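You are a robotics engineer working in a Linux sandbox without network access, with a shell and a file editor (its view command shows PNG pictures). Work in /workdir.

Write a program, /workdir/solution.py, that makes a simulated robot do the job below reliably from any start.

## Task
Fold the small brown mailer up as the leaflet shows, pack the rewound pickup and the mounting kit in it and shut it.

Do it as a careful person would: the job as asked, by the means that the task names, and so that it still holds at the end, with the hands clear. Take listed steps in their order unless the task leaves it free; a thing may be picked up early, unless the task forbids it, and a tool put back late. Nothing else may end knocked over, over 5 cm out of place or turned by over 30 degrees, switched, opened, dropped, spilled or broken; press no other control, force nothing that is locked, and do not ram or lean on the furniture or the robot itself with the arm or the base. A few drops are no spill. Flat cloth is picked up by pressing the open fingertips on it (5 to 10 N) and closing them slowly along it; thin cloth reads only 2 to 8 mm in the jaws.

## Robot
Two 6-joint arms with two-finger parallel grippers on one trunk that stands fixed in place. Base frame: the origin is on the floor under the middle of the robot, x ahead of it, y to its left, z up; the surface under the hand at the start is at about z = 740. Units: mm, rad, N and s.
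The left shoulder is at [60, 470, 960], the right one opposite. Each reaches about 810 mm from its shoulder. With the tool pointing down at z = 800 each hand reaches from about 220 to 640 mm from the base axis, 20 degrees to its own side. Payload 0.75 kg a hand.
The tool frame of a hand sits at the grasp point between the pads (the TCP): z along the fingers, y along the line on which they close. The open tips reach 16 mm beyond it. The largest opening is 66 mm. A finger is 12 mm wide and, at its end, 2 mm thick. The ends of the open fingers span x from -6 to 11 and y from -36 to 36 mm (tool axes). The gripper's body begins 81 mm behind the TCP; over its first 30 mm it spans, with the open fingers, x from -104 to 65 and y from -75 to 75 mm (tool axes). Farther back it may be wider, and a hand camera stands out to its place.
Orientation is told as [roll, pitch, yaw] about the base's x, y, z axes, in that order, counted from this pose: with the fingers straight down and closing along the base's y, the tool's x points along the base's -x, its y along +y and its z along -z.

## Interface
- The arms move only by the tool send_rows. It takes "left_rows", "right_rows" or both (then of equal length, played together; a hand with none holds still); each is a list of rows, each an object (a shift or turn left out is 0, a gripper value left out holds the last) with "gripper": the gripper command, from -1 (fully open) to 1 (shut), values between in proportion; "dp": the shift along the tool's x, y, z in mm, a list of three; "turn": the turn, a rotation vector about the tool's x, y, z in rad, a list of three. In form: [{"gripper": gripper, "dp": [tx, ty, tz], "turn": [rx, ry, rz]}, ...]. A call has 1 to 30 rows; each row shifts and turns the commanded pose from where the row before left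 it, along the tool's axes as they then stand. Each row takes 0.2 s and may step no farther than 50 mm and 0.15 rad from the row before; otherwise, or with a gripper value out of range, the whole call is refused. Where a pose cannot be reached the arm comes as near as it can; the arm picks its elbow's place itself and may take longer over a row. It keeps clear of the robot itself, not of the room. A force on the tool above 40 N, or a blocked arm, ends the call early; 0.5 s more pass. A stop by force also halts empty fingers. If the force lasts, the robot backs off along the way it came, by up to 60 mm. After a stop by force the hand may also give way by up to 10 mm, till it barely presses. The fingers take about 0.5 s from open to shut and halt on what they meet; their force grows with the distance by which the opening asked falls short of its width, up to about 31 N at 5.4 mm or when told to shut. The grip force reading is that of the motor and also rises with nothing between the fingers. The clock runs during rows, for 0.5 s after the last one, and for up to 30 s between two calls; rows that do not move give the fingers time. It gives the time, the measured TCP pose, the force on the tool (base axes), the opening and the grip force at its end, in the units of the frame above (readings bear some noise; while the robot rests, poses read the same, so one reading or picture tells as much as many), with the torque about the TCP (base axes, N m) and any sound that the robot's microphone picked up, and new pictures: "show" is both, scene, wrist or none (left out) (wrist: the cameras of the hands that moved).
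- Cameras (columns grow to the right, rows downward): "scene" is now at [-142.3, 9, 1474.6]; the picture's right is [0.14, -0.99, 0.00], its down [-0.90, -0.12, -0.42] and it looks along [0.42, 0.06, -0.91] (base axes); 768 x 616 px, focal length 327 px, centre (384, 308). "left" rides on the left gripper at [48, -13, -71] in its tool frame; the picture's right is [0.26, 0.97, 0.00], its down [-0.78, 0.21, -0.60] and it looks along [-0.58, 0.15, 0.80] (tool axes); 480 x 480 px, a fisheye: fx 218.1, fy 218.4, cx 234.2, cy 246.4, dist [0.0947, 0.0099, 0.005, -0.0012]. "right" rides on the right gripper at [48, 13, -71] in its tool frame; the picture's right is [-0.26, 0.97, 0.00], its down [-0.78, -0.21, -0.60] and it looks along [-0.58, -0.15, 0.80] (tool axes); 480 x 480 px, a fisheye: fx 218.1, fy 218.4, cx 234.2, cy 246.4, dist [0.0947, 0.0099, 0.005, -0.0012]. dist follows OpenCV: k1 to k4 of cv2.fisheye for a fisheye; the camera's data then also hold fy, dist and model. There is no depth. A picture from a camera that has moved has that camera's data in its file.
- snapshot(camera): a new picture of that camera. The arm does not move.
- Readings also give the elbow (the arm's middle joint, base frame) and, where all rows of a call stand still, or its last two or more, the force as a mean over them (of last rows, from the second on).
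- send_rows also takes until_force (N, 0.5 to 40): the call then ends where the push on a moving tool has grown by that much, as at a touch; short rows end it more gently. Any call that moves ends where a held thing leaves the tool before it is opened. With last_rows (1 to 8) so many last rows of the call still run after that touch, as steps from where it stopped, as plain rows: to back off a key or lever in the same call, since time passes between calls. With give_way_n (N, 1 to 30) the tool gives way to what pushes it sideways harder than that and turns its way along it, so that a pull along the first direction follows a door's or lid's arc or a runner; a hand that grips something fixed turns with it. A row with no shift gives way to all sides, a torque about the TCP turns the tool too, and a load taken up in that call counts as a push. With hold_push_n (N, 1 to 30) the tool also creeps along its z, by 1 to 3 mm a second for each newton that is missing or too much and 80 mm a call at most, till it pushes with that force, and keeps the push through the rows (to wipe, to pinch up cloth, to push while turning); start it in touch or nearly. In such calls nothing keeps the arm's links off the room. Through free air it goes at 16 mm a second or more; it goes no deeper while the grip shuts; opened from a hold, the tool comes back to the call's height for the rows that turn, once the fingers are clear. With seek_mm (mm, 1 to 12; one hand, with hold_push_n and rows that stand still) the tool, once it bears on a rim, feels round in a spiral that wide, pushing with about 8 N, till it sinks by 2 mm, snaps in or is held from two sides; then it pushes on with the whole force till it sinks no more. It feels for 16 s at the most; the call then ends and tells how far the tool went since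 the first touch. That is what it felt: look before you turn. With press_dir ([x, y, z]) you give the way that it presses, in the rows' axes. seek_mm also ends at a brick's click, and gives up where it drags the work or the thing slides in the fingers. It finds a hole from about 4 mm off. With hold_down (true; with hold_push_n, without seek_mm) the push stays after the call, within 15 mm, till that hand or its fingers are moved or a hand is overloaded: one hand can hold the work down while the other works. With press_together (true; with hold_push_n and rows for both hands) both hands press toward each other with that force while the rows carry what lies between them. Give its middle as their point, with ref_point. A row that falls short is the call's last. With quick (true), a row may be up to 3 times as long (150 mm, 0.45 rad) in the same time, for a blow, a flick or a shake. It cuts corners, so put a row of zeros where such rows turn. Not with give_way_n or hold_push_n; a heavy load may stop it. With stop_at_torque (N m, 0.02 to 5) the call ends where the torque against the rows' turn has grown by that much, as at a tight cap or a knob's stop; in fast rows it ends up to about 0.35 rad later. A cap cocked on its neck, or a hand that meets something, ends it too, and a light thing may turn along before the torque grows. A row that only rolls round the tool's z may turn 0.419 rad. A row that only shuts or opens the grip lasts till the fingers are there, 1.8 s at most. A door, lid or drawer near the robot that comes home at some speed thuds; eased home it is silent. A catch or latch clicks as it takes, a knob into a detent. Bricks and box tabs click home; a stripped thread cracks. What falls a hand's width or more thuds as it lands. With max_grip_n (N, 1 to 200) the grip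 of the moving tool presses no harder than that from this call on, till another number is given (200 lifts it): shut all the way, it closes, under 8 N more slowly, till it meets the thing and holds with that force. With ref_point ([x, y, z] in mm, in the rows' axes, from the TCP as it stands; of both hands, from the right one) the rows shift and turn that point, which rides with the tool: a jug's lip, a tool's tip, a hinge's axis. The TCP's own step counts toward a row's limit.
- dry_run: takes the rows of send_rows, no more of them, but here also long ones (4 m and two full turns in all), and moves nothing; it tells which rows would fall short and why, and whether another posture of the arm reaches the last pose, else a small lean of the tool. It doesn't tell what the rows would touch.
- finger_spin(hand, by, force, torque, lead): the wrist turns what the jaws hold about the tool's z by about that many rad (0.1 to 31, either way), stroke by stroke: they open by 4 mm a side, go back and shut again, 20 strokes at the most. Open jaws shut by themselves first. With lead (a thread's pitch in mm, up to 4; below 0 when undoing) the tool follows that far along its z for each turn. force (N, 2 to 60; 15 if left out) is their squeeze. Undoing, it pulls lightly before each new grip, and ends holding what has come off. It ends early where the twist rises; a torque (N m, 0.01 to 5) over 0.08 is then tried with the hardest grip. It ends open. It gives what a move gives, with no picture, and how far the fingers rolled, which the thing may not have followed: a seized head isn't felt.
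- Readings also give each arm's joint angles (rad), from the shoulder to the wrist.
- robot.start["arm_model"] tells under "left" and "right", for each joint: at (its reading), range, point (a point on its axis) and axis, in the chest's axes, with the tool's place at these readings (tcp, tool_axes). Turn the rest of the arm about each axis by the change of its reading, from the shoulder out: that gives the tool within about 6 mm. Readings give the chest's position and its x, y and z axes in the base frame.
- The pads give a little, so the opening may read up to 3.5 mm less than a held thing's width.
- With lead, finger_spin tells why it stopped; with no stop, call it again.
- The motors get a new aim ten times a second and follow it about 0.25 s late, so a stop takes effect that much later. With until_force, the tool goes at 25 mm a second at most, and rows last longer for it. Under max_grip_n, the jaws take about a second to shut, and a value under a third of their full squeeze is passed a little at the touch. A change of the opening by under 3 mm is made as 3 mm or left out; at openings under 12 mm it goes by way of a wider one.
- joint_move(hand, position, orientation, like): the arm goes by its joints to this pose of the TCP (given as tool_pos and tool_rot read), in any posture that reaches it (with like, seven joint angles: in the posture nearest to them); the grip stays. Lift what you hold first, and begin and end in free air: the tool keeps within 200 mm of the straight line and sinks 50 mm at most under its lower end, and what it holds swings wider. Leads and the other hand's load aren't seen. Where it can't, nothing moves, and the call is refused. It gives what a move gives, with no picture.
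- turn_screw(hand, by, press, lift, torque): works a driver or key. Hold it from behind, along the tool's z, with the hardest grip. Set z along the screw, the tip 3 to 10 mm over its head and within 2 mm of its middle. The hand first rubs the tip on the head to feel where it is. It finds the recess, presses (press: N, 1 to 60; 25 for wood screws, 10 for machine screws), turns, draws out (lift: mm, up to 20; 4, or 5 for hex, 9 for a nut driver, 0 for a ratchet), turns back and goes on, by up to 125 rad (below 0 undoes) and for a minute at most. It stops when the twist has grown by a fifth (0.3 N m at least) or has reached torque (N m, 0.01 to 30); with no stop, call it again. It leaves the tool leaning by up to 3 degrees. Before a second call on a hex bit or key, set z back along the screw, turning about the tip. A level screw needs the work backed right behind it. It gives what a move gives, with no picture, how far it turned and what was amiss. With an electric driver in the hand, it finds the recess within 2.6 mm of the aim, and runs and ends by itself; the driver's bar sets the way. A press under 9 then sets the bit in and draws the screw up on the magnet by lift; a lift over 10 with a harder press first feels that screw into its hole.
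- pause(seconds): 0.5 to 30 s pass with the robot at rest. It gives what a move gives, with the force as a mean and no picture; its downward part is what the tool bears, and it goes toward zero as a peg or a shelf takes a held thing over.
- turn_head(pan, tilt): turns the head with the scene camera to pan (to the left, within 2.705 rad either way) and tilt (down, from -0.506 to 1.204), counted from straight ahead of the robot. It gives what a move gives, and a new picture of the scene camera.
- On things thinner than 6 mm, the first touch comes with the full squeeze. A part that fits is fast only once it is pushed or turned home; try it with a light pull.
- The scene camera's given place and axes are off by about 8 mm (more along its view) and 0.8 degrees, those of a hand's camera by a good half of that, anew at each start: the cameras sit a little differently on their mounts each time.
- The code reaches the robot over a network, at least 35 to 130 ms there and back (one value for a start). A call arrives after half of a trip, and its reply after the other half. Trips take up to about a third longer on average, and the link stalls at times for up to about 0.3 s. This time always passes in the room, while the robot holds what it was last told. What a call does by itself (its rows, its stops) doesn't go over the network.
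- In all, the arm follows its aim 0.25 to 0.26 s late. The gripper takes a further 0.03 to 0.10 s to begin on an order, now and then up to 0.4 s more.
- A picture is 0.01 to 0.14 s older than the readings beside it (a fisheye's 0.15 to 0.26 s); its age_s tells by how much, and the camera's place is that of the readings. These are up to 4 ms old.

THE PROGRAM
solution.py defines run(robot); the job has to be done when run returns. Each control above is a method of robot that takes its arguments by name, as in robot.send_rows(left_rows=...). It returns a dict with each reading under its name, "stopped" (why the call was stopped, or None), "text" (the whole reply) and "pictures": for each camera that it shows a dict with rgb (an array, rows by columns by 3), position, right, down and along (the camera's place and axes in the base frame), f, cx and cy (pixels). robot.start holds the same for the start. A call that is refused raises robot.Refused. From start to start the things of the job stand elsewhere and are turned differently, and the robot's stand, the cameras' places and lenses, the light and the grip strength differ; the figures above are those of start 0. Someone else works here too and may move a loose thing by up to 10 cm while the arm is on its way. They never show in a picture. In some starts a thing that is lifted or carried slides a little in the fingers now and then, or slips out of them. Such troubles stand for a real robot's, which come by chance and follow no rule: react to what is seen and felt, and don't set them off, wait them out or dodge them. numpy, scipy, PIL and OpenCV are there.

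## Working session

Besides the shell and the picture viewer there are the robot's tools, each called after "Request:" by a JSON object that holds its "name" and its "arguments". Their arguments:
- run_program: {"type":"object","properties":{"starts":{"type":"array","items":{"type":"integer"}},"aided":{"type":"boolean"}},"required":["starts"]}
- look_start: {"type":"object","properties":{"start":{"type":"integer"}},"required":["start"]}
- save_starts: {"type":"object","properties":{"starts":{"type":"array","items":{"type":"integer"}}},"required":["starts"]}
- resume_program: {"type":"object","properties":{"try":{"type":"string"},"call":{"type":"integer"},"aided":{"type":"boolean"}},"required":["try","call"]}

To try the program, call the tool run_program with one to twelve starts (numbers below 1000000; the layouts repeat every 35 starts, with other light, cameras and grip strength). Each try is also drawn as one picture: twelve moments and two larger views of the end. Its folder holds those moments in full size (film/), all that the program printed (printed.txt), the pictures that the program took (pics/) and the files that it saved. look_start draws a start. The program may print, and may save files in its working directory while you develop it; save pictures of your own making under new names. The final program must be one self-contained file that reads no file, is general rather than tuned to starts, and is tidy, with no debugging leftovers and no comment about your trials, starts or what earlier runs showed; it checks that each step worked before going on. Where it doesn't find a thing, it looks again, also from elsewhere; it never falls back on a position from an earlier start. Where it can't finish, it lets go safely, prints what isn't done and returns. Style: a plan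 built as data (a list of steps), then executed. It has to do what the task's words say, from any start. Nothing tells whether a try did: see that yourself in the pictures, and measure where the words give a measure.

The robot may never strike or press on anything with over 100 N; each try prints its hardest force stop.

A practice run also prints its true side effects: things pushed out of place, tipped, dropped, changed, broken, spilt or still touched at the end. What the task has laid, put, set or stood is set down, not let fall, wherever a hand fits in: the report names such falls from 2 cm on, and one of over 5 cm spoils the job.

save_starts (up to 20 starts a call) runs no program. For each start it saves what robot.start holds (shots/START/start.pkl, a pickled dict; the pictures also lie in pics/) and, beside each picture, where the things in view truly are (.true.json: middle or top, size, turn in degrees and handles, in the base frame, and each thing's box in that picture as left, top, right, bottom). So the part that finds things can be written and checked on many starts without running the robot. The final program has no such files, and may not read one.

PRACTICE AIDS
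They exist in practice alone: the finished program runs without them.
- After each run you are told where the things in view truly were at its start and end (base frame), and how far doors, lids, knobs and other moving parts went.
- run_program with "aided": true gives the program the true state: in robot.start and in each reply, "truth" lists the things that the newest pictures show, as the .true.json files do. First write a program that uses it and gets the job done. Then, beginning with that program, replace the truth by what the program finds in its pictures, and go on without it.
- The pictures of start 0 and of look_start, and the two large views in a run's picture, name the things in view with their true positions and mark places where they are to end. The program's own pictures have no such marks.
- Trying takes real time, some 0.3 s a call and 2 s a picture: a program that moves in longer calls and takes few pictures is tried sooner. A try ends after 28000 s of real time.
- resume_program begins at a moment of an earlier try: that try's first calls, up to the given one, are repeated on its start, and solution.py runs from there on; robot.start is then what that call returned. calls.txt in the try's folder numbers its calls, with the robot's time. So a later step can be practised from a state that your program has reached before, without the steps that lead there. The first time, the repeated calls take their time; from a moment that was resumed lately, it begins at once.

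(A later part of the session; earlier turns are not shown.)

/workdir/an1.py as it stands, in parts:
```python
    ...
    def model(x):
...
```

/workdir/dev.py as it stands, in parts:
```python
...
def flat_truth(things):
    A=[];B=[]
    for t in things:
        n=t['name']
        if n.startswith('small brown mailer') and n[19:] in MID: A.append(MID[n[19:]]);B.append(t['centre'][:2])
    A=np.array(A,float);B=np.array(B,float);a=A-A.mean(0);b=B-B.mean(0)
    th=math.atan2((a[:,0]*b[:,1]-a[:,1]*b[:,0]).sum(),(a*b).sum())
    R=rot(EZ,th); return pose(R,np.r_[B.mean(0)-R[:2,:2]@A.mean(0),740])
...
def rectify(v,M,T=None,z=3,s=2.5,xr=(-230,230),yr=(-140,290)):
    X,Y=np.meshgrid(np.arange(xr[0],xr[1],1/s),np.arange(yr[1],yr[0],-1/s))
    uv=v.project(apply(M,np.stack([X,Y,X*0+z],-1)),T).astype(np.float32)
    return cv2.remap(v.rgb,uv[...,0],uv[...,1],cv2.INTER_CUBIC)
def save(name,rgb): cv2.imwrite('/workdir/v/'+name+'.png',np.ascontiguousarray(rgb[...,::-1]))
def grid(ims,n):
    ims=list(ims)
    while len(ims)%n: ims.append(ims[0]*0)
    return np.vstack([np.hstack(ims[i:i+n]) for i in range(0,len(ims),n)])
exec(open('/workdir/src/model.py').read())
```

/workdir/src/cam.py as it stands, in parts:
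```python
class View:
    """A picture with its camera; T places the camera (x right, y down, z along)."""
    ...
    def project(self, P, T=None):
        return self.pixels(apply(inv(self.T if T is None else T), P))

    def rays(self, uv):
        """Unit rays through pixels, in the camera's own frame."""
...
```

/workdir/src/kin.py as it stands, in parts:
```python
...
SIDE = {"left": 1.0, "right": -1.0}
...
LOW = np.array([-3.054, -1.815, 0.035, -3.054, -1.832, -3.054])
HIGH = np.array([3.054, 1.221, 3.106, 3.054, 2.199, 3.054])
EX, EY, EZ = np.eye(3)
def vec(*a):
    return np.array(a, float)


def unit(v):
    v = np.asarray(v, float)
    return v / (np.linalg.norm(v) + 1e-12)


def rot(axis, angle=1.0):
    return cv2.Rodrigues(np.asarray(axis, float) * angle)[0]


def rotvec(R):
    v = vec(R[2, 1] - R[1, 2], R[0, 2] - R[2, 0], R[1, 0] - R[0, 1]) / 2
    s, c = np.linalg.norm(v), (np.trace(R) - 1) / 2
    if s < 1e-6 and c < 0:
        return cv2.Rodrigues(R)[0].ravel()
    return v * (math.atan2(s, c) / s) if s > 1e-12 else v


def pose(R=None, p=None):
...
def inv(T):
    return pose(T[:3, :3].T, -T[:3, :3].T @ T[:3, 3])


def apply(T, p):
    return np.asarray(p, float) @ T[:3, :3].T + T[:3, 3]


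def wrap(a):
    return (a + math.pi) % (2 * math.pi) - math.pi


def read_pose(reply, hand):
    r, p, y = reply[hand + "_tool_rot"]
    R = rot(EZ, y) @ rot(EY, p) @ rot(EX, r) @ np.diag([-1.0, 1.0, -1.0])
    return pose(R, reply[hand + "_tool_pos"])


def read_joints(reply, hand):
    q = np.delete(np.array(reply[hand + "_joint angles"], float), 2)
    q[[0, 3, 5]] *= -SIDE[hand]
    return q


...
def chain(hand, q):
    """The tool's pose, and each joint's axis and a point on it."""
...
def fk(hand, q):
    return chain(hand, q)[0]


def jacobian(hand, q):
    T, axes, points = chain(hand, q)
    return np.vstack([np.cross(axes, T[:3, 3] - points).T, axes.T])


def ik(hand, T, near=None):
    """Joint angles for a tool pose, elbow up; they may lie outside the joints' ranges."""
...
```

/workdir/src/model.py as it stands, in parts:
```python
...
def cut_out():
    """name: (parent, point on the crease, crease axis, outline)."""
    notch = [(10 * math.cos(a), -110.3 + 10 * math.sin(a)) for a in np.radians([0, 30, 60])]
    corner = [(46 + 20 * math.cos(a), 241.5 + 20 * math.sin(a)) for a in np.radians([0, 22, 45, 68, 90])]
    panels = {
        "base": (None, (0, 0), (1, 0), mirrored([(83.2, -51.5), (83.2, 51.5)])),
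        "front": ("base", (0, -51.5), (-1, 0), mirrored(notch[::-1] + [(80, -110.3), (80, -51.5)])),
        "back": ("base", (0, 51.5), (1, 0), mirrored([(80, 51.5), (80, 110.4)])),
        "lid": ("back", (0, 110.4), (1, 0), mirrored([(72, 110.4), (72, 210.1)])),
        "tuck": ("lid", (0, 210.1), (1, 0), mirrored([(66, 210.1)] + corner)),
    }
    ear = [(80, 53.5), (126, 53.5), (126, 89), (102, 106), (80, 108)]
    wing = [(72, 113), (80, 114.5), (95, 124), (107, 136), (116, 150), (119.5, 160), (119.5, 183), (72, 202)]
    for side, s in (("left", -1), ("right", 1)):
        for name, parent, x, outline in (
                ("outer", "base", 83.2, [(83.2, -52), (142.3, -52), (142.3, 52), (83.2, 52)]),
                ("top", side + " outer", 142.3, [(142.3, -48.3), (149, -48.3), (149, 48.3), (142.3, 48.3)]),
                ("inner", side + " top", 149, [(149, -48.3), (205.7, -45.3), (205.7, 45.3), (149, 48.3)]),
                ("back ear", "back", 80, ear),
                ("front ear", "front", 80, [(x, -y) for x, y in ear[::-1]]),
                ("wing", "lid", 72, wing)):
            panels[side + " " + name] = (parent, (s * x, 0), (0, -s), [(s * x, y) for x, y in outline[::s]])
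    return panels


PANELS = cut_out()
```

```bash
cd /workdir && cat > an2.py <<'E'
exec(open('/workdir/dev.py').read())
from scipy.optimize import least_squares
out=pickle.load(open('fits.pkl','rb'))
def grav(h,q):
    T,ax,pt=chain(h,q)
    ms=[(0.8,(pt[1]+pt[2])/2,1),(0.9,(pt[2]+pt[3])/2,2),(0.9,pt[3]+T[:3,2]*90,4)]
    return np.array([sum(m*9.81e-3*np.dot(ax[j],np.cross(p-pt[j],-EZ)) for m,p,k in ms if k>=j) for j in range(6)])
for run,o in out.items():
  for h in SIDE:
    F=[f for f in o if f['hand']==h and f['n']>90 and f['sd']<1.3]
    for f in F: f['q']=ik(h,f['read']);f['g']=grav(h,f['q']);f['X']=inv(f['read'])@f['cam']
    X=F[1]['X']
    def res(x,mode):
        r=[]
        for f in F:
            q=f['q']+x[:6]*.01+(f['g']*x[12:18]*.01 if mode>0 else 0)
            C=fk(h,q)@X@pose(rot(x[9:12]*.01),x[6:9])
            A,B=C@inv(X),f['C']@inv(X)
            r.append(np.r_[B[:3,3]-A[:3,3]-(x[18:21] if mode>1 else 0),np.degrees(rotvec(B[:3,:3]@A[:3,:3].T))*2.5])
        return np.array(r)
    for mode in (0,1,2):
        s=least_squares(lambda x:np.r_[res(x,mode).ravel(),x[:6]/4,x[6:9]/4,x[9:12]/1,x[12:18]/2,x[18:]/5],np.zeros(21),loss='soft_l1')
        r=res(s.x,mode);x=s.x
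        print(run[4:],h,len(F),mode,'off',x[:6],'cam',x[6:12],'g',x[[13,14,15,16]],x[18:],'\n      res',r.std(0)/[1,1,1,2.5,2.5,2.5])
  print(np.std([(inv(f['read'])@f['cam'])[:3,3] for f in F],0),X[:3,3])
acc=0;W=0
for run,o in out.items():
    for f in o:
        if f['n']<110: continue
        v=View(f['pic']);im=rectify(v,f['M'],f['C'],s=5,xr=(-220,220),yr=(-120,270)).astype(np.float32)
        Xg,Yg=np.meshgrid(np.arange(-220,220,.2),np.arange(270,-120,-.2));c=apply(inv(f['M']),f['C'][:3,3])
        d2=(Xg-c[0])**2+(Yg-c[1])**2+c[2]**2
        w=(im[...,0]>90)*(c[2]/d2**1.5*1e4)**2
        acc=acc+im*w[...,None];W=W+w
acc=acc+acc[:,::-1];W=W+W[:,::-1]
im=np.uint8(np.clip((acc/(W[...,None]+1e-9)-[100,60,20])*2,0,255))
for n,(_,_,_,o) in PANELS.items():
    for p in o: cv2.circle(im,(int((p[0]+220)*5),int((270-p[1])*5)),2,(0,0,255),-1)
save('a',im[:,1050:])
E
python3 an2.py
```

```text
start7 left 14 0 off [-1.56 -1.96  2.75 -2.76 -7.27  3.31] cam [ 2.52  6.33 -0.14 -0.48 -0.53 -0.24] g [0. 0. 0. 0.] [0. 0. 0.] 
      res [1.18 3.18 1.02 0.47 0.45 0.26]
start7 left 14 1 off [-1.45 -2.94  1.47 -2.91 -7.11  3.34] cam [ 2.04  5.45  0.92 -0.43 -0.49 -0.2 ] g [ 0.08  0.43  3.34 -1.19] [0. 0. 0.] 
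      res [1.24 2.7  0.88 0.59 0.34 0.26]
start7 left 14 2 off [ 0.96 -0.34 -1.33 -2.85 -6.03  5.51] cam [ 2.63  7.15 -1.17 -0.28 -0.72 -0.27] g [-0.01  0.38  1.   -1.42] [-13.05  -2.36  -1.88] 
      res [1.03 1.87 0.92 0.44 0.29 0.28]
start7 right 12 0 off [ 1.05  0.53 -0.27 -2.11 -0.91  3.1 ] cam [ 3.54  2.16  6.06 -0.54  0.61  0.55] g [0. 0. 0. 0.] [0. 0. 0.] 
      res [1.06 1.37 1.11 0.35 0.31 0.23]
start7 right 12 1 off [ 1.08  0.25 -0.12 -2.15 -0.95  3.13] cam [ 3.45  2.38  5.75 -0.52  0.61  0.55] g [ 0.04 -0.04 -0.68 -0.42] [0. 0. 0.] 
      res [1.05 1.38 1.12 0.33 0.32 0.23]
start7 right 12 2 off [-0.13 -1.85  1.13 -1.99 -1.3   1.97] cam [ 3.65  2.75  5.07 -0.48  0.71  0.53] g [ 0.09  0.18 -0.43 -0.47] [-3.08  6.7  -3.44] 
      res [0.62 1.31 1.03 0.31 0.28 0.24]
[0.96 0.78 0.49] [ 49.03  11.34 -70.79]
start15 left 16 0 off [ 0.09  1.45 -2.31  2.46  4.09 -3.84] cam [-0.45 -1.88  0.04  0.73  0.12 -0.11] g [0. 0. 0. 0.] [0. 0. 0.] 
      res [1.24 1.69 1.04 0.37 0.48 0.29]
start15 left 16 1 off [ 0.11  3.38 -5.17  2.43  3.99 -3.78] cam [-0.59 -1.4  -0.75  0.64  0.09 -0.12] g [-0.23  0.84 -0.78  0.3 ] [0. 0. 0.] 
      res [1.12 1.42 0.76 0.43 0.51 0.26]
start15 left 16 2 off [-0.91  3.33 -4.27  2.29  3.43 -4.7 ] cam [-0.85 -2.26  0.48  0.4   0.09 -0.13] g [-0.24  0.85  0.14  0.43] [5.02 1.81 3.28] 
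      res [0.92 1.34 0.81 0.36 0.49 0.23]
start15 right 18 0 off [ 2.01 -1.78  3.03  1.59 -6.95 -4.11] cam [ 0.87  0.61 -0.63 -0.68  0.22 -0.1 ] g [0. 0. 0. 0.] [0. 0. 0.] 
      res [0.75 1.69 0.77 0.54 0.39 0.32]
start15 right 18 1 off [ 2.   -2.07 -1.37  1.47 -7.15 -4.07] cam [ 1.26 -0.27  0.4  -0.54  0.18 -0.14] g [-0.02  1.29  1.54  0.36] [0. 0. 0.] 
      res [0.75 1.19 0.6  0.64 0.36 0.3 ]
start15 right 18 2 off [-0.24  0.62 -3.15  1.86 -6.06 -6.47] cam [ 0.25  1.29 -0.69 -0.06  0.22 -0.12] g [-0.08  0.75  0.35  0.14] [-14.34   0.28  -1.21] 
      res [0.53 1.   0.71 0.38 0.22 0.19]
[1.19 0.99 0.42] [ 49.1   13.98 -70.4 ]
start42 left 16 0 off [-1.42 -1.72  2.52 -3.04 -7.04  3.88] cam [-3.04 -1.18  0.96  0.33  0.31  0.62] g [0. 0. 0. 0.] [0. 0. 0.] 
      res [1.03 2.83 0.84 0.41 0.39 0.24]
start42 left 16 1 off [-1.36 -2.64  0.86 -2.93 -6.93  3.78] cam [-3.58 -2.3   2.38  0.43  0.27  0.59] g [ 0.04  0.59  2.48 -1.4 ] [0. 0. 0.] 
      res [1.16 2.38 0.71 0.51 0.31 0.21]
start42 left 16 2 off [ 1.09 -0.35 -1.85 -2.87 -6.08  6.08] cam [-2.99 -1.17  0.98  0.59  0.01  0.39] g [-0.05  0.65  0.78 -1.36] [-12.84  -2.81  -1.34] 
      res [0.87 1.57 0.73 0.36 0.27 0.22]
start42 right 10 0 off [ 1.13  1.4  -1.07 -2.5  -0.73  3.92] cam [-1.74 -3.87 11.91 -0.06  0.09  0.36] g [0. 0. 0. 0.] [0. 0. 0.] 
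      res [1.17 1.33 1.64 0.44 0.43 0.29]
start42 right 10 1 off [ 1.18  0.33 -0.1  -2.62 -0.8   4.01] cam [-1.92 -3.48 11.58  0.01  0.1   0.38] g [ 0.14 -0.27 -0.94 -0.35] [0. 0. 0.] 
      res [1.15 1.33 1.65 0.39 0.45 0.31]
start42 right 10 2 off [-0.63 -1.99  0.49 -2.49 -0.56  2.27] cam [-2.22 -2.33  9.67  0.21  0.22  0.41] g [ 0.18  0.02 -1.01 -0.46] [-6.08  8.61 -7.08] 
      res [0.65 1.29 1.5  0.29 0.34 0.28]
[1.07 0.7  0.38] [ 46.31  12.97 -71.08]
```

View /workdir/v/a.png

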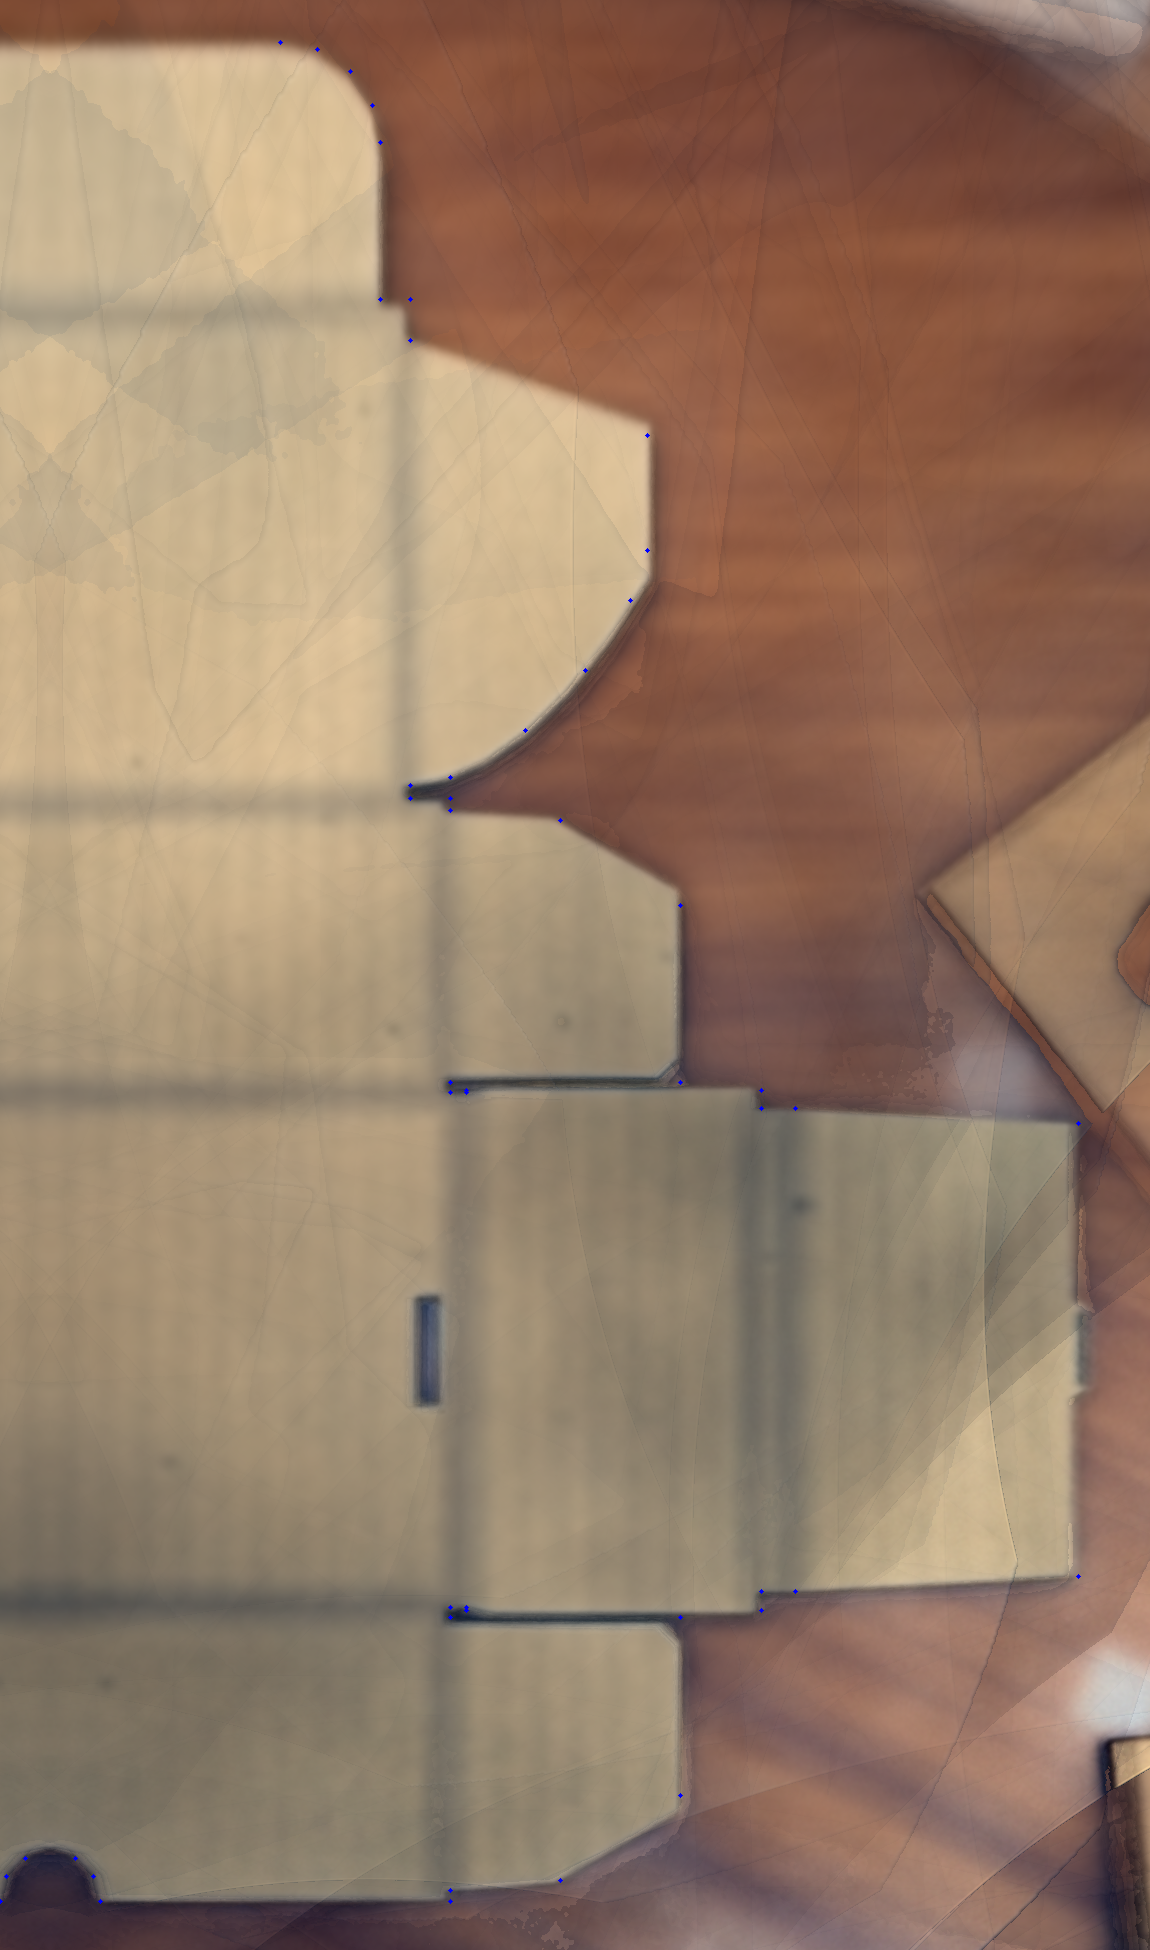

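```bash
cd /workdir && grep -n -A8 "^dict_keys" runs/003_start7/printed.txt | tail -12 | cut -c1-300; cat > an3.py <<'E'
exec(open('/workdir/dev.py').read())
from scipy.optimize import least_squares
def grav(h,q):
    T,ax,pt=chain(h,q)
    ms=[(0.8,(pt[1]+pt[2])/2,1),(0.9,(pt[2]+pt[3])/2,2),(0.9,pt[3]+T[:3,2]*90,4)]
    return np.array([sum(m*9.81e-3*np.dot(ax[j],np.cross(p-pt[j],-EZ)) for m,p,k in ms if k>=j) for j in range(6)])
for run in ('004_start7','004_start15'):
  L=pickle.load(open(f'runs/{run}/log.pkl','rb'))
  for h in SIDE:
    D=[d for d in L if d['tag'].startswith(h)]
    C0=L[0]['cmd'][h]
    Q=np.array([read_joints(d,h) for d in D]);Js=[jacobian(h,q)*np.r_[[1e-3]*3,1,1,1][:,None] for q in Q]
    G=np.array([grav(h,q) for q in Q])
    F=np.array([d[h+'_contact_force'] for d in D]);Mo=np.array([d[h+'_moment'] for d in D])
    for mode in range(3):
      def res(x):
        K=pose(np.diag([-1.,1,-1]),C0[:3,3]+x[:3])@inv(C0)
        E=wrap(np.array([ik(h,K@d['cmd'][h]) for d in D])-Q)
        tau=-(E*x[3:9]*100+G*x[9])
        r=[]
        for J,t,f in zip(Js,tau,F):
            if mode==0: p=np.linalg.solve(J.T,t)[:3]
            if mode==1: p=np.linalg.lstsq(J[:3].T,t,rcond=None)[0]
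            if mode==2: p=np.linalg.solve(J[:3,:3].T,t[:3])
            r.append(p-f)
        return np.array(r)
      s=least_squares(lambda x:res(x).ravel(),np.r_[0,0,0,np.ones(6),0],loss='soft_l1')
      print(run,h,mode,s.x,res(s.x).std(0),F.std(0))
E
python3 an3.py
```

```text
40-y1 9.5 None [334.7, 113.2, 981.4] [0.031, 0.021, -0.003] [2.4, -3.3, -5.1] | [363.6, -206.8, 1053.4] [-0.007, 0.009, 0.0] [2.5, 2.8, 2.5]
41-y1 10.2 None [334.8, 113.2, 981.7] [0.03, 0.019, -0.004] [2.7, -5.6, -4.1] | [363.6, -206.8, 1053.4] [-0.007, 0.009, 0.0] [1.6, 2.3, 2.4]
--
70:dict_keys(['stopped', 'text', 'taken', 'truth', 'pictures']) taken
71-time: 31.6
72-left_tool_pos: [336.1, 112.8, 991.7]
73-left_tool_rot: [0.014, 0.005, -0.004]
74-left_contact_force: [-4.8, 7.2, -4.9]
75-left_moment: [-0.22, -0.12, -0.05]
76-left_opening: 65.9
77-left_gripper_force: 0.0
78-left_joint angles: [0.915, 0.34, 0.0, 1.337, -0.003, 1.48, 0.911]
004_start7 left 0 [ 1.3  -0.9   6.89  0.59  1.6   1.08 -1.31  0.51 -0.25  0.31] [2.95 3.62 1.52] [ 9.57 11.7   3.43]
004_start7 left 1 [ 2.19  0.56 -0.79  0.22  0.78  5.63  0.74 -0.04  1.   -0.02] [5.48 6.38 1.89] [ 9.57 11.7   3.43]
004_start7 left 2 [ 2.55  0.72 -1.63  0.11  0.56  3.37 -0.81  1.    1.   -0.07] [5.35 6.29 2.79] [ 9.57 11.7   3.43]
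004_start7 right 0 [-0.98  1.86  8.49 -0.    1.52  1.06 -0.6   0.12  0.4   0.32] [3.03 5.69 1.47] [ 9.21 15.86  3.54]
004_start7 right 1 [-1.36 -0.08  0.93  1.38  0.89  6.21  2.08  3.27  1.01 -0.09] [5.15 8.66 2.49] [ 9.21 15.86  3.54]
004_start7 right 2 [-0.2   0.72 -0.22  1.7   0.76  2.3  -1.34  1.    1.   -0.09] [5.27 8.95 3.93] [ 9.21 15.86  3.54]
004_start15 left 0 [-1.02 -1.43  4.43 -0.06  1.32  1.77 -0.15  0.33  0.16  0.2 ] [2.14 2.81 0.81] [10.42 13.26  3.12]
004_start15 left 1 [ 0.03 -0.53  0.67 -0.44  0.41  7.01  0.94 -0.03  1.   -0.02] [3.54 4.05 2.02] [10.42 13.26  3.12]
004_start15 left 2 [ 0.08 -0.37 -0.19 -0.04  0.02  4.29  0.89  1.    1.   -0.07] [3.63 4.11 2.99] [10.42 13.26  3.12]
004_start15 right 0 [ 0.32  0.17  5.1   0.85  1.15  1.6   0.42 -0.11 -0.52  0.17] [1.98 4.33 1.08] [ 8.66 15.1   4.19]
004_start15 right 1 [-0.55 -0.41  1.5   2.56  1.06  6.83  4.5   3.98  1.   -0.07] [3.49 5.37 2.35] [ 8.66 15.1   4.19]
004_start15 right 2 [-0.73  0.12  5.    1.43  0.63  3.01  1.    1.    1.    0.04] [3.67 6.13 3.9 ] [ 8.66 15.1   4.19]
```

```bash
cd /workdir && python3 - <<'E'
import re
s=open('src/model.py').read()
s=s.replace('''[(46 + 20 * math.cos(a), 241.5 + 20 * math.sin(a)) for a in np.radians([0, 22, 45, 68, 90])]''','''[(47 + 19 * math.cos(a), 242.5 + 19 * math.sin(a)) for a in np.radians([0, 22, 45, 68, 90])]''')
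s=s.replace("ear = [(80, 53.5), (126, 53.5), (126, 89), (102, 106), (80, 108)]","ear = [(80, 54.2), (122, 54.2), (126, 58), (126, 92), (102, 106.2), (80, 107.6)]")
s=s.replace("wing = [(72, 113), (80, 114.5), (95, 124), (107, 136), (116, 150), (119.5, 160), (119.5, 183), (72, 202)]","wing = [(72, 113), (79, 113.6), (88, 118), (97, 124.5), (107, 135.5), (114, 145), (120.3, 155),\n            (120.3, 185), (72, 202)]")
s=s.replace("[(83.2, -52), (142.3, -52), (142.3, 52), (83.2, 52)]","[(83.2, -52.3), (141.6, -52.3), (141.6, 52.3), (83.2, 52.3)]").replace("[(142.3, -48.3), (149, -48.3), (149, 48.3), (142.3, 48.3)]","[(141.6, -48.3), (149, -48.3), (149, 48.3), (141.6, 48.3)]")
open('src/model.py','w').write(s)
exec(open('/workdir/dev.py').read())
out=pickle.load(open('fits.pkl','rb'))
ims=[]
for run,h,cam in (('004_start15','left',[-0.85,-2.26,0.48,0.4,0.09,-0.13]),('004_start15','right',[0.25,1.29,-0.69,-0.06,0.22,-0.12])):
    F=[f for f in out[run] if f['hand']==h]
    X=inv(F[0]['read'])@F[0]['cam']@pose(rot(vec(*cam[3:])*.01),cam[:3])
    for op in (1,0):
        G=[f for f in F if (f['opening']>30)==op]
        im=np.max([f['pic']['rgb'] for f in G],0) if 0 else np.mean([f['pic']['rgb'] for f in G],0)
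        im=np.uint8((im/255)**.5*255)[150:480]
        im=cv2.resize(im,None,fx=2,fy=2,interpolation=cv2.INTER_CUBIC);v=View(G[0]['pic'])
        for s in(-1,1):
            for z in (16,0,-20,-40,-60):
                for x,c in((-6,(255,0,0)),(0,(255,255,255)),(6,(0,255,255)),(11,(0,255,0))):
                    u=v.project([x,s*33*op,z],X);cv2.circle(im,(int(u[0]*2+.5),int((u[1]-150)*2+.5)),2,c,-1)
        ims.append(im)
save('a',grid(ims,2))
E
```

```text
(no output)
```

View /workdir/v/a.png

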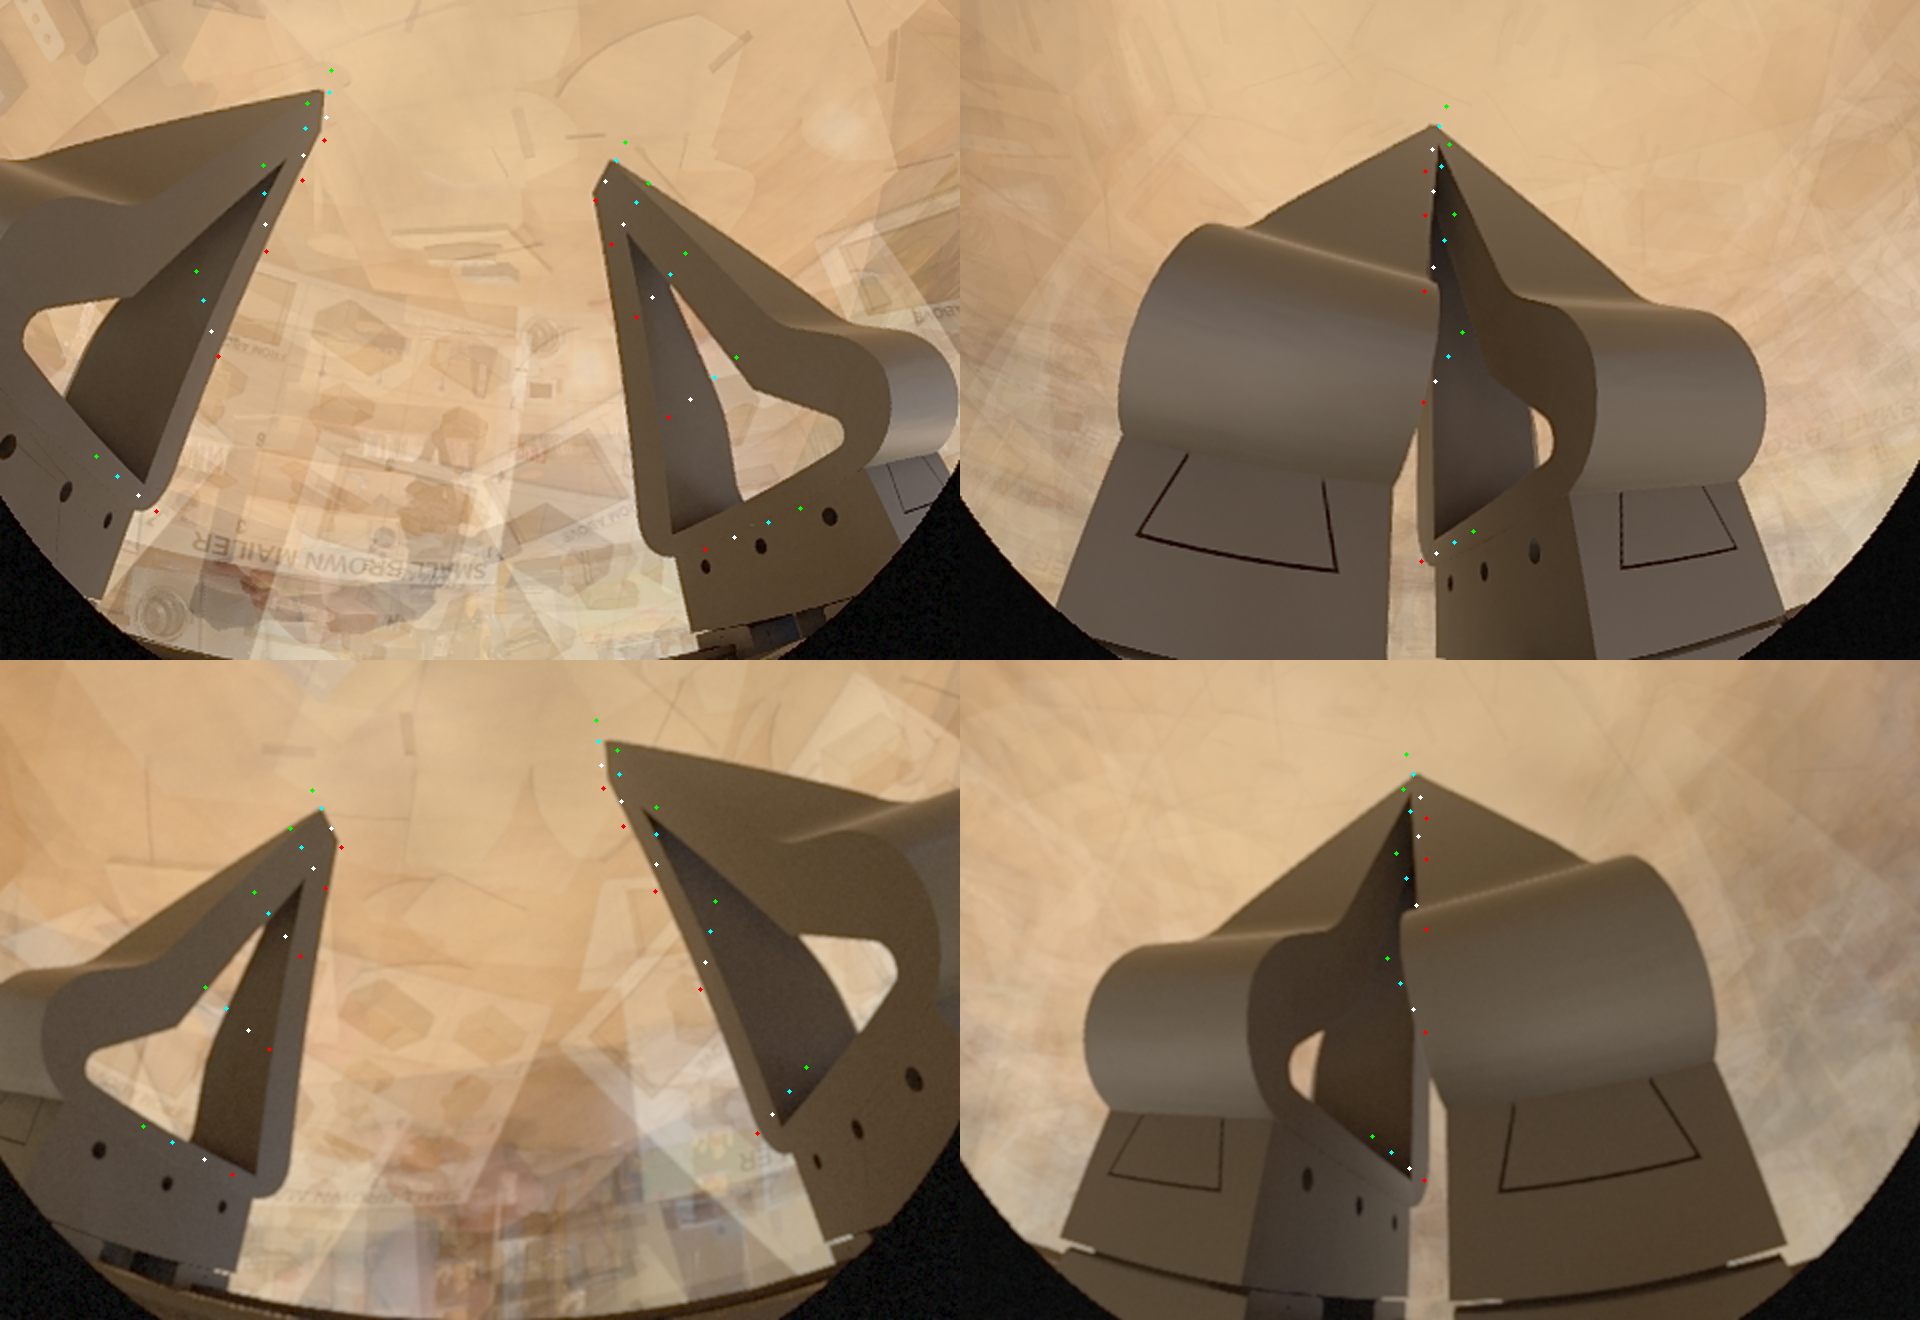

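```bash
cd /workdir && python3 - <<'E'
exec(open('/workdir/dev.py').read())
out=pickle.load(open('fits.pkl','rb'))
F=[f for f in out['004_start15'] if f['hand']=='left'];cam=[-0.85,-2.26,0.48,0.4,0.09,-0.13]
X=inv(F[0]['read'])@F[0]['cam']@pose(rot(vec(*cam[3:])*.01),cam[:3]);v=View(F[0]['pic'])
def ray(px,py): return X[:3,:3]@v.rays([(px%960-.5)/2,(py-.5)/2+150])
o=X[:3,3];print('cam',o)
def onplane(px,py,y): d=ray(px,py);return o+d*(y-o[1])/d[1]
for n,p in dict(tiptop=(612,159),tipbot=(593,195),back=(625,420),back2=(640,535),front=(700,240),conc=(785,323),bump0=(850,335),bump=(890,405),bump2=(865,465),hole=(628,235)).items(): print(n,onplane(*p,33.5))
for n,p in dict(tiptop=(324,91),tipbot=(322,130),back2=(165,492)).items(): print(n,onplane(*p,-33.5))
def tri(obs):
    A=np.zeros((3,3));b=np.zeros(3)
    for px,py,s,op in obs:
        d=ray(px,py)*[1,s,1];c=o*[1,s,1]-[0,op,0];P=np.eye(3)-np.outer(d,d);A+=P;b+=P@c
    return np.linalg.solve(A,b)
print('outer bump',tri([(958,405,1,33),(1766,405,1,0),(1119,400,-1,0)]))
print('outer base',tri([(945,452,1,33),(1738,480,1,0),(1122,435,-1,0)]))
print('tip',tri([(612,159,1,33),(324,91,-1,33)]),tri([(593,195,1,33),(322,130,-1,33)]))
# outer +x edge: planes through camera
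ns=[]
for a,b,s,op in (((614,159),(843,328),1,33),((322,90),(20,160),-1,33),((1440,126),(1640,300),1,0),((1433,125),(1252,230),-1,0)):
    n=unit(np.cross(ray(*a),ray(*b)))*[1,s,1];ns.append((n,n@(o*[1,s,1]-[0,op,0])))
N=np.array([n for n,_ in ns]);d=np.array([k for _,k in ns])
for z in (16,0,-20,-35): print(z,np.linalg.lstsq(N[:,:2],d-N[:,2]*z,rcond=None)[:2])
E
```

```text
cam [ 47.95 -13.52 -67.97]
tiptop [ 4.65 33.5  19.06]
tipbot [-6.62 33.5  19.21]
back [-18.19  33.5  -34.47]
back2 [-21.09  33.5  -54.18]
front [ 14.47  33.5  -20.21]
conc [ 19.73  33.5  -40.95]
bump0 [ 25.91  33.5  -47.55]
bump [ 25.53  33.5  -55.73]
bump2 [ 20.08  33.5  -59.21]
hole [-0.52 33.5  -2.62]
tiptop [  7.37 -33.5   13.41]
tipbot [ -2.75 -33.5   14.83]
back2 [ -7.88 -33.5  -57.47]
outer bump [ 21.91  25.3  -55.42]
outer base [ 16.17  26.2  -58.34]
tip [ 2.28  3.02 23.72] [-8.57  2.6  23.33]
16 (array([5.63, 1.75]), array([0.35]))
0 (array([8.59, 8.73]), array([0.75]))
-20 (array([12.3 , 17.46]), array([1.52]))
-35 (array([15.07, 24.01]), array([2.29]))
```

```bash
cd /workdir
cat > src/arm.py <<'E'


LAG = vec(0.003, 0.0185, 0.008, 0.003, 0.004, 0.003)
SAG = vec(0.0, 0.0006, 0.0005, 0.0, 0.0, 0.0)
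STIFF = vec(200.0, 140.0, 130.0, 25.0, 30.0, 15.0)
TIP = vec(0.0, 0.0, 16.0)


def weight_torque(hand, q):
    T, axes, points = chain(hand, q)
    links = ((0.8, (points[1] + points[2]) / 2, 2), (0.9, (points[2] + points[3]) / 2, 3),
             (0.9, points[3] + T[:3, 2] * 90, 5))
    torque = np.zeros(6)
    for mass, at, n in links:
        lever = at - points[:n]
        torque[:n] += mass * 9.81e-3 * (axes[:n, 1] * lever[:, 0] - axes[:n, 0] * lever[:, 1])
    return torque


def aim(z, x):
    """Axes of a tool that points along z, with its x as near to x as can be."""
    z = unit(z)
    x = unit(np.asarray(x, float) - z * np.dot(x, z))
    return np.column_stack([x, np.cross(z, x), z])


def at(R, point, tip=TIP):
    return pose(R, np.asarray(point, float) - R @ tip)


def blend(A, B, t):
    w = rotvec(A[:3, :3].T @ B[:3, :3])
    return pose(A[:3, :3] @ rot(w, t), A[:3, 3] + (B[:3, 3] - A[:3, 3]) * t)


def gap(A, B):
    return np.linalg.norm(A[:3, 3] - B[:3, 3]), np.linalg.norm(rotvec(A[:3, :3].T @ B[:3, :3]))


def line(A, B, step, turn=0.1):
    d, a = gap(A, B)
    n = max(1, math.ceil(max(d / step, a / turn)))
    return [blend(A, B, (i + 1) / n) for i in range(n)]


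class Arm:
    """One arm: what its readings truly mean, and which commands bring it where it is wanted."""

    def __init__(self, hand, start):
        self.hand = hand
        self.offset = np.zeros(6)
        self.flex = np.zeros(6)
        self.shift = np.zeros(3)
        self.read(start)
        self.command = read_pose(start, hand)
        self.sag = SAG.copy()
        self.goal = self.now()
        self.grip = -1.0

    def read(self, reply):
        self.q = ik(self.hand, read_pose(reply, self.hand), read_joints(reply, self.hand))
        self.opening = reply[self.hand + "_opening"]
        self.force = vec(*reply[self.hand + "_contact_force"])

    def true_pose(self, q):
        T = fk(self.hand, q + self.offset + self.flex * weight_torque(self.hand, q))
        T[:3, 3] += self.shift
        return T

    def now(self):
        return self.true_pose(self.q)

    def joints(self, T):
        q = ik(self.hand, pose(T[:3, :3], T[:3, 3] - self.shift)) - self.offset
        q = q - self.flex * weight_torque(self.hand, q)
        q[5] = wrap(q[5])
        return q

    def strain(self):
        """How far each joint lies short of its command, the weight's part aside."""
        return wrap(ik(self.hand, self.command) - self.q) + self.sag * weight_torque(self.hand, self.q)

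    def commands(self, path, push=None, lead=1.0):
        """Commanded poses along a path: each joint is led by its friction, and by a wanted push."""
        before, out = self.q, []
        side = np.clip(self.strain() / LAG, -1, 1)
        for T in path:
            q = self.joints(T)
            side = np.clip(side + (q - before) / (LAG * 0.15), -1, 1)
            c = q + LAG * side * lead - self.sag * weight_torque(self.hand, q)
            if push is not None:
                c += jacobian(self.hand, q)[:3].T @ push * 1e-3 / STIFF
            out.append(fk(self.hand, np.clip(c, LOW + 0.005, HIGH - 0.005)))
            before = q
        return out


class Rig:
    def __init__(self, robot):
        self.robot = robot
        self.reply = robot.start
        self.arms = {hand: Arm(hand, robot.start) for hand in SIDE}
        self.heard = ""

    def take(self, reply):
        self.reply = reply
        for arm in self.arms.values():
            arm.read(reply)

    def sync(self, hand, T=None):
        """A move by the joints, after which the commanded pose is known."""
        arm = self.arms[hand]
        q = arm.q if T is None else arm.joints(T)
        C = fk(hand, q)
        R = C[:3, :3] @ np.diag([-1.0, 1.0, -1.0])
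        angles = [math.atan2(R[2, 1], R[2, 2]), -math.asin(R[2, 0]), math.atan2(R[1, 0], R[0, 0])]
        like = np.insert(q * np.where([1, 0, 0, 1, 0, 1], -SIDE[hand], 1), 2, 0.0)
        self.take(self.robot.joint_move(hand=hand, position=C[:3, 3].tolist(), orientation=angles,
                                        like=like.tolist()))
        arm.command, arm.goal = C, arm.true_pose(q)

    def play(self, commands, grips=None, rest=0, **options):
        """Sends each hand through its commanded poses, together."""
        grips = grips or {}
        hands = list(dict.fromkeys([*commands, *grips]))
        count = max([len(c) for c in commands.values()] + [1])
        poses = {h: [self.arms[h].command] for h in hands}
        for i in range(count):
            ends = {h: commands[h][min(i, len(commands[h]) - 1)] if h in commands else poses[h][-1] for h in hands}
            parts = max(len(line(poses[h][-1], ends[h], 49.0, 0.147)) for h in hands)
            for h in hands:
                poses[h] += [blend(poses[h][-1], ends[h], (k + 1) / parts) for k in range(parts)]
        for h in hands:
            poses[h] += [poses[h][-1]] * rest
        for first in range(0, len(poses[hands[0]]) - 1, 30):
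            rows = {}
            for h in hands:
                part = poses[h][first:first + 31]
                steps = [inv(A) @ B for A, B in zip(part, part[1:])]
                rows[h + "_rows"] = [{"dp": D[:3, 3].tolist(), "turn": rotvec(D[:3, :3]).tolist()} for D in steps]
                if h in grips:
                    self.arms[h].grip = rows[h + "_rows"][0]["gripper"] = float(grips[h])
                self.arms[h].command = part[-1]
            self.take(self.robot.send_rows(**rows, **options))
            if self.reply["stopped"]:
                return False
        return True

    def follow(self, hand, poses, step=12.0, push=None, grip=None, lead=1.0, **options):
        """Straight lines through true tool poses."""
        arm = self.arms[hand]
        path, A = [], arm.goal
        for B in poses:
            path += line(A, B, step)
            A = B
        arm.goal = A
        return self.play({hand: arm.commands(path, push, lead)}, None if grip is None else {hand: grip}, **options)

    def travel(self, hand, T, grip=None):
        """Through free air, joint by joint."""
        arm = self.arms[hand]
        a, b = arm.q, arm.joints(T)
        n = max(len(line(arm.now(), T, 42.0, 0.135)), math.ceil(abs(b[5] - a[5]) / 0.135))
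        path = [arm.true_pose(a + (b - a) * (i + 1) / n) for i in range(n)]
        arm.goal = T
        return self.play({hand: arm.commands(path)}, None if grip is None else {hand: grip})

    def settle(self, hand, within=1.2, tries=3):
        """Takes out what is left between the tool and its goal."""
        arm = self.arms[hand]
        for _ in range(tries):
            if np.linalg.norm(apply(arm.now(), TIP) - apply(arm.goal, TIP)) < within:
                return True
            miss = arm.joints(arm.goal) - arm.q
            strain = arm.strain()
            turning = (miss * strain < 0.3 * LAG * np.abs(miss)) & (np.abs(miss) > 0.0015)
            step = miss + np.where(turning, np.sign(miss) * LAG * 0.9 - strain, 0)
            self.play({hand: [fk(hand, ik(hand, arm.command) + step)]})
        return False
E
cat > src/devrig.py <<'E'


import pickle
CAL7 = {'left': ([0.96, -0.34, -1.33, -2.85, -6.03, 5.51], [0, -0.01, .38, 1.0, -1.42, 0], [-13.05, -2.36, -1.88]),
        'right': ([-0.13, -1.85, 1.13, -1.99, -1.3, 1.97], [0, .09, .18, -.43, -.47, 0], [-3.08, 6.7, -3.44])}


class DevRig(Rig):
    def __init__(self, robot):
        Rig.__init__(self, robot)
        self.log = []
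        self.tag = ''
        self.truth = {}
        self.out = open('out.txt', 'w')
        self.see(robot.start)

    def say(self, *a):
        print(*a, file=self.out, flush=True)

    def cal7(self):
        for h, (o, f, s) in CAL7.items():
            a = self.arms[h]
            a.offset, a.flex, a.shift = vec(*o) * .01, vec(*f) * .01, vec(*s)
            a.goal = a.now()

    def see(self, r):
        for t in r.get('truth') or []:
            self.truth[t['name'].replace('small brown mailer', '').strip()] = t

    def take(self, reply):
        Rig.take(self, reply)
        self.see(reply)
        d = {k: v for k, v in reply.items() if k != 'pictures'}
        d.update(tag=self.tag, cmd={h: a.command.copy() for h, a in self.arms.items()},
                 goal={h: a.goal.copy() for h, a in self.arms.items()}, now={h: a.now() for h, a in self.arms.items()})
        self.log.append(d)
        extra = [l for l in reply['text'].split('\n') if 'sound' in l or 'click' in l or 'hear' in l]
        if reply['stopped'] or extra:
            self.say('   !!', reply['stopped'], extra)

    def snap(self, *cams):
        for c in cams:
            r = self.robot.snapshot(camera=c)
            self.see(r)
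            self.log.append(dict(tag=self.tag, pics=r['pictures'], truth=r.get('truth'), q={h: a.q.copy() for h, a in self.arms.items()}, now={h: a.now() for h, a in self.arms.items()}))

    def M(self):
        t = self.truth['']
        return pose(rot(EZ, math.radians(t['yaw'])), [t['centre'][0], t['centre'][1], 740])

    def rep(self, tag, hand, M):
        a = self.arms[hand]
        f = lambda T: np.round(apply(inv(M) @ T, TIP), 1)
        fresh = {t['name'].replace('small brown mailer', '').strip(): t for t in self.reply.get('truth') or []}
        ang = {''.join(w[0] for w in n.split()) if ' ' in n else n: t['now'] for n, t in fresh.items() if abs(t.get('now', 0)) > 1.5}
        b = fresh.get('', {})
        self.say('%3d %5.1f %-12s %s goal %s now %s F %s op %.1f' % (len(self.log), self.reply['time'], tag, hand[0], f(a.goal), f(a.now()), np.round(M[:3, :3].T @ a.force), a.opening), ang, b.get('centre'), b.get('yaw'), b.get('tilt'))

    def save(self):
        pickle.dump(self.log, open('log.pkl', 'wb'))
E
cat > src/e2.py <<'E'


def tool(M, toward, tilt, x):
    d = M[:3, :3] @ unit(vec(*toward, 0))
    return aim(d * math.sin(math.radians(tilt)) - EZ * math.cos(math.radians(tilt)), M[:3, :3] @ vec(*x, 0))


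def run(robot):
    G = DevRig(robot)
    try:
        body(G)
    finally:
        G.save()


def body(G):
    G.cal7()
    M = pose(rot(EZ, math.radians(-87.9)), [302, 68, 740])
    P = lambda *p: apply(M, p)
    Rr = tool(M, (-1, 0.3), 35, (1, 0))
    Rl = tool(M, (1, 0), 28, (0, -1))
    G.sync('left', at(Rl, P(-150, 73, 90))); G.rep('sync', 'left', M)
    G.sync('right', at(Rr, P(50, 80, 60))); G.rep('sync', 'right', M)
    G.follow('right', [at(Rr, P(50, 80, 15))], grip=1); G.rep('low', 'right', M)
    G.settle('right'); G.rep('settled', 'right', M)
    G.follow('right', [at(Rr, P(50, 80, 3))], step=6, push=-EZ * 8); G.rep('hold', 'right', M)
    G.snap('right')

    def scoop(edge, hinge, y, overs):
        G.travel('left', at(Rl, P(edge - 10, y, 25)), grip=1); G.rep('over', 'left', M)
        G.settle('left'); G.rep('settled', 'left', M)
        G.follow('left', [at(Rl, P(edge - 10, y, 0))], step=8, push=-EZ * 3); G.rep('down', 'left', M)
        G.snap('left')
        G.follow('left', [at(Rl, P(edge + 3, y, 0))], step=4, push=-EZ * 3); G.rep('in', 'left', M)
        G.snap('left', 'scene')
        G.follow('left', [at(Rl, P(edge + 4, y, 5)), at(Rl, P(edge + 8, y, 12))], step=3); G.rep('lift', 'left', M)
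        G.snap('left')
        r = (hinge - edge) * 0.75
        arc = lambda a: at(Rl, P(hinge - r * math.cos(math.radians(a)), y, 2 + r * math.sin(math.radians(a))))
        last = 30
        for over in overs:
            G.follow('left', [arc(a) for a in np.linspace(last, over, 6)], step=8); G.rep('arc %d' % over, 'left', M)
            G.follow('left', [arc(a) for a in np.linspace(over, max(over - 70, 15), 5)], step=10); G.rep('back', 'left', M)
            G.take(G.robot.pause(seconds=3)); G.rep('wait', 'left', M)
            last = max(over - 70, 15)
        G.snap('left', 'scene', 'right')
        G.follow('left', [at(Rl, P(edge - 10, y, 30)), at(Rl, P(edge - 10, y, 70))], step=25)

    scoop(-126, -80, 75, (45, 75, 100, 125, 145))
    G.follow('right', [at(Rr, P(50, 80, 30)), at(Rr, P(50, 0, 30))], step=20)
    G.follow('right', [at(Rr, P(50, 0, 3))], step=8, push=-EZ * 8); G.rep('hold', 'right', M)
    scoop(-205.7, -142.3, -25, (45, 75, 100))
    G.take(G.robot.pause(seconds=20)); G.rep('wait', 'left', M)
E
cat > mk <<'E'
#!/bin/bash
cd /workdir/src; cat "$@" > ../solution.py; python3 -m py_compile ../solution.py
E
chmod +x mk; ./mk kin.py cam.py model.py arm.py devrig.py e2.py
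```

```text
(no output)
```

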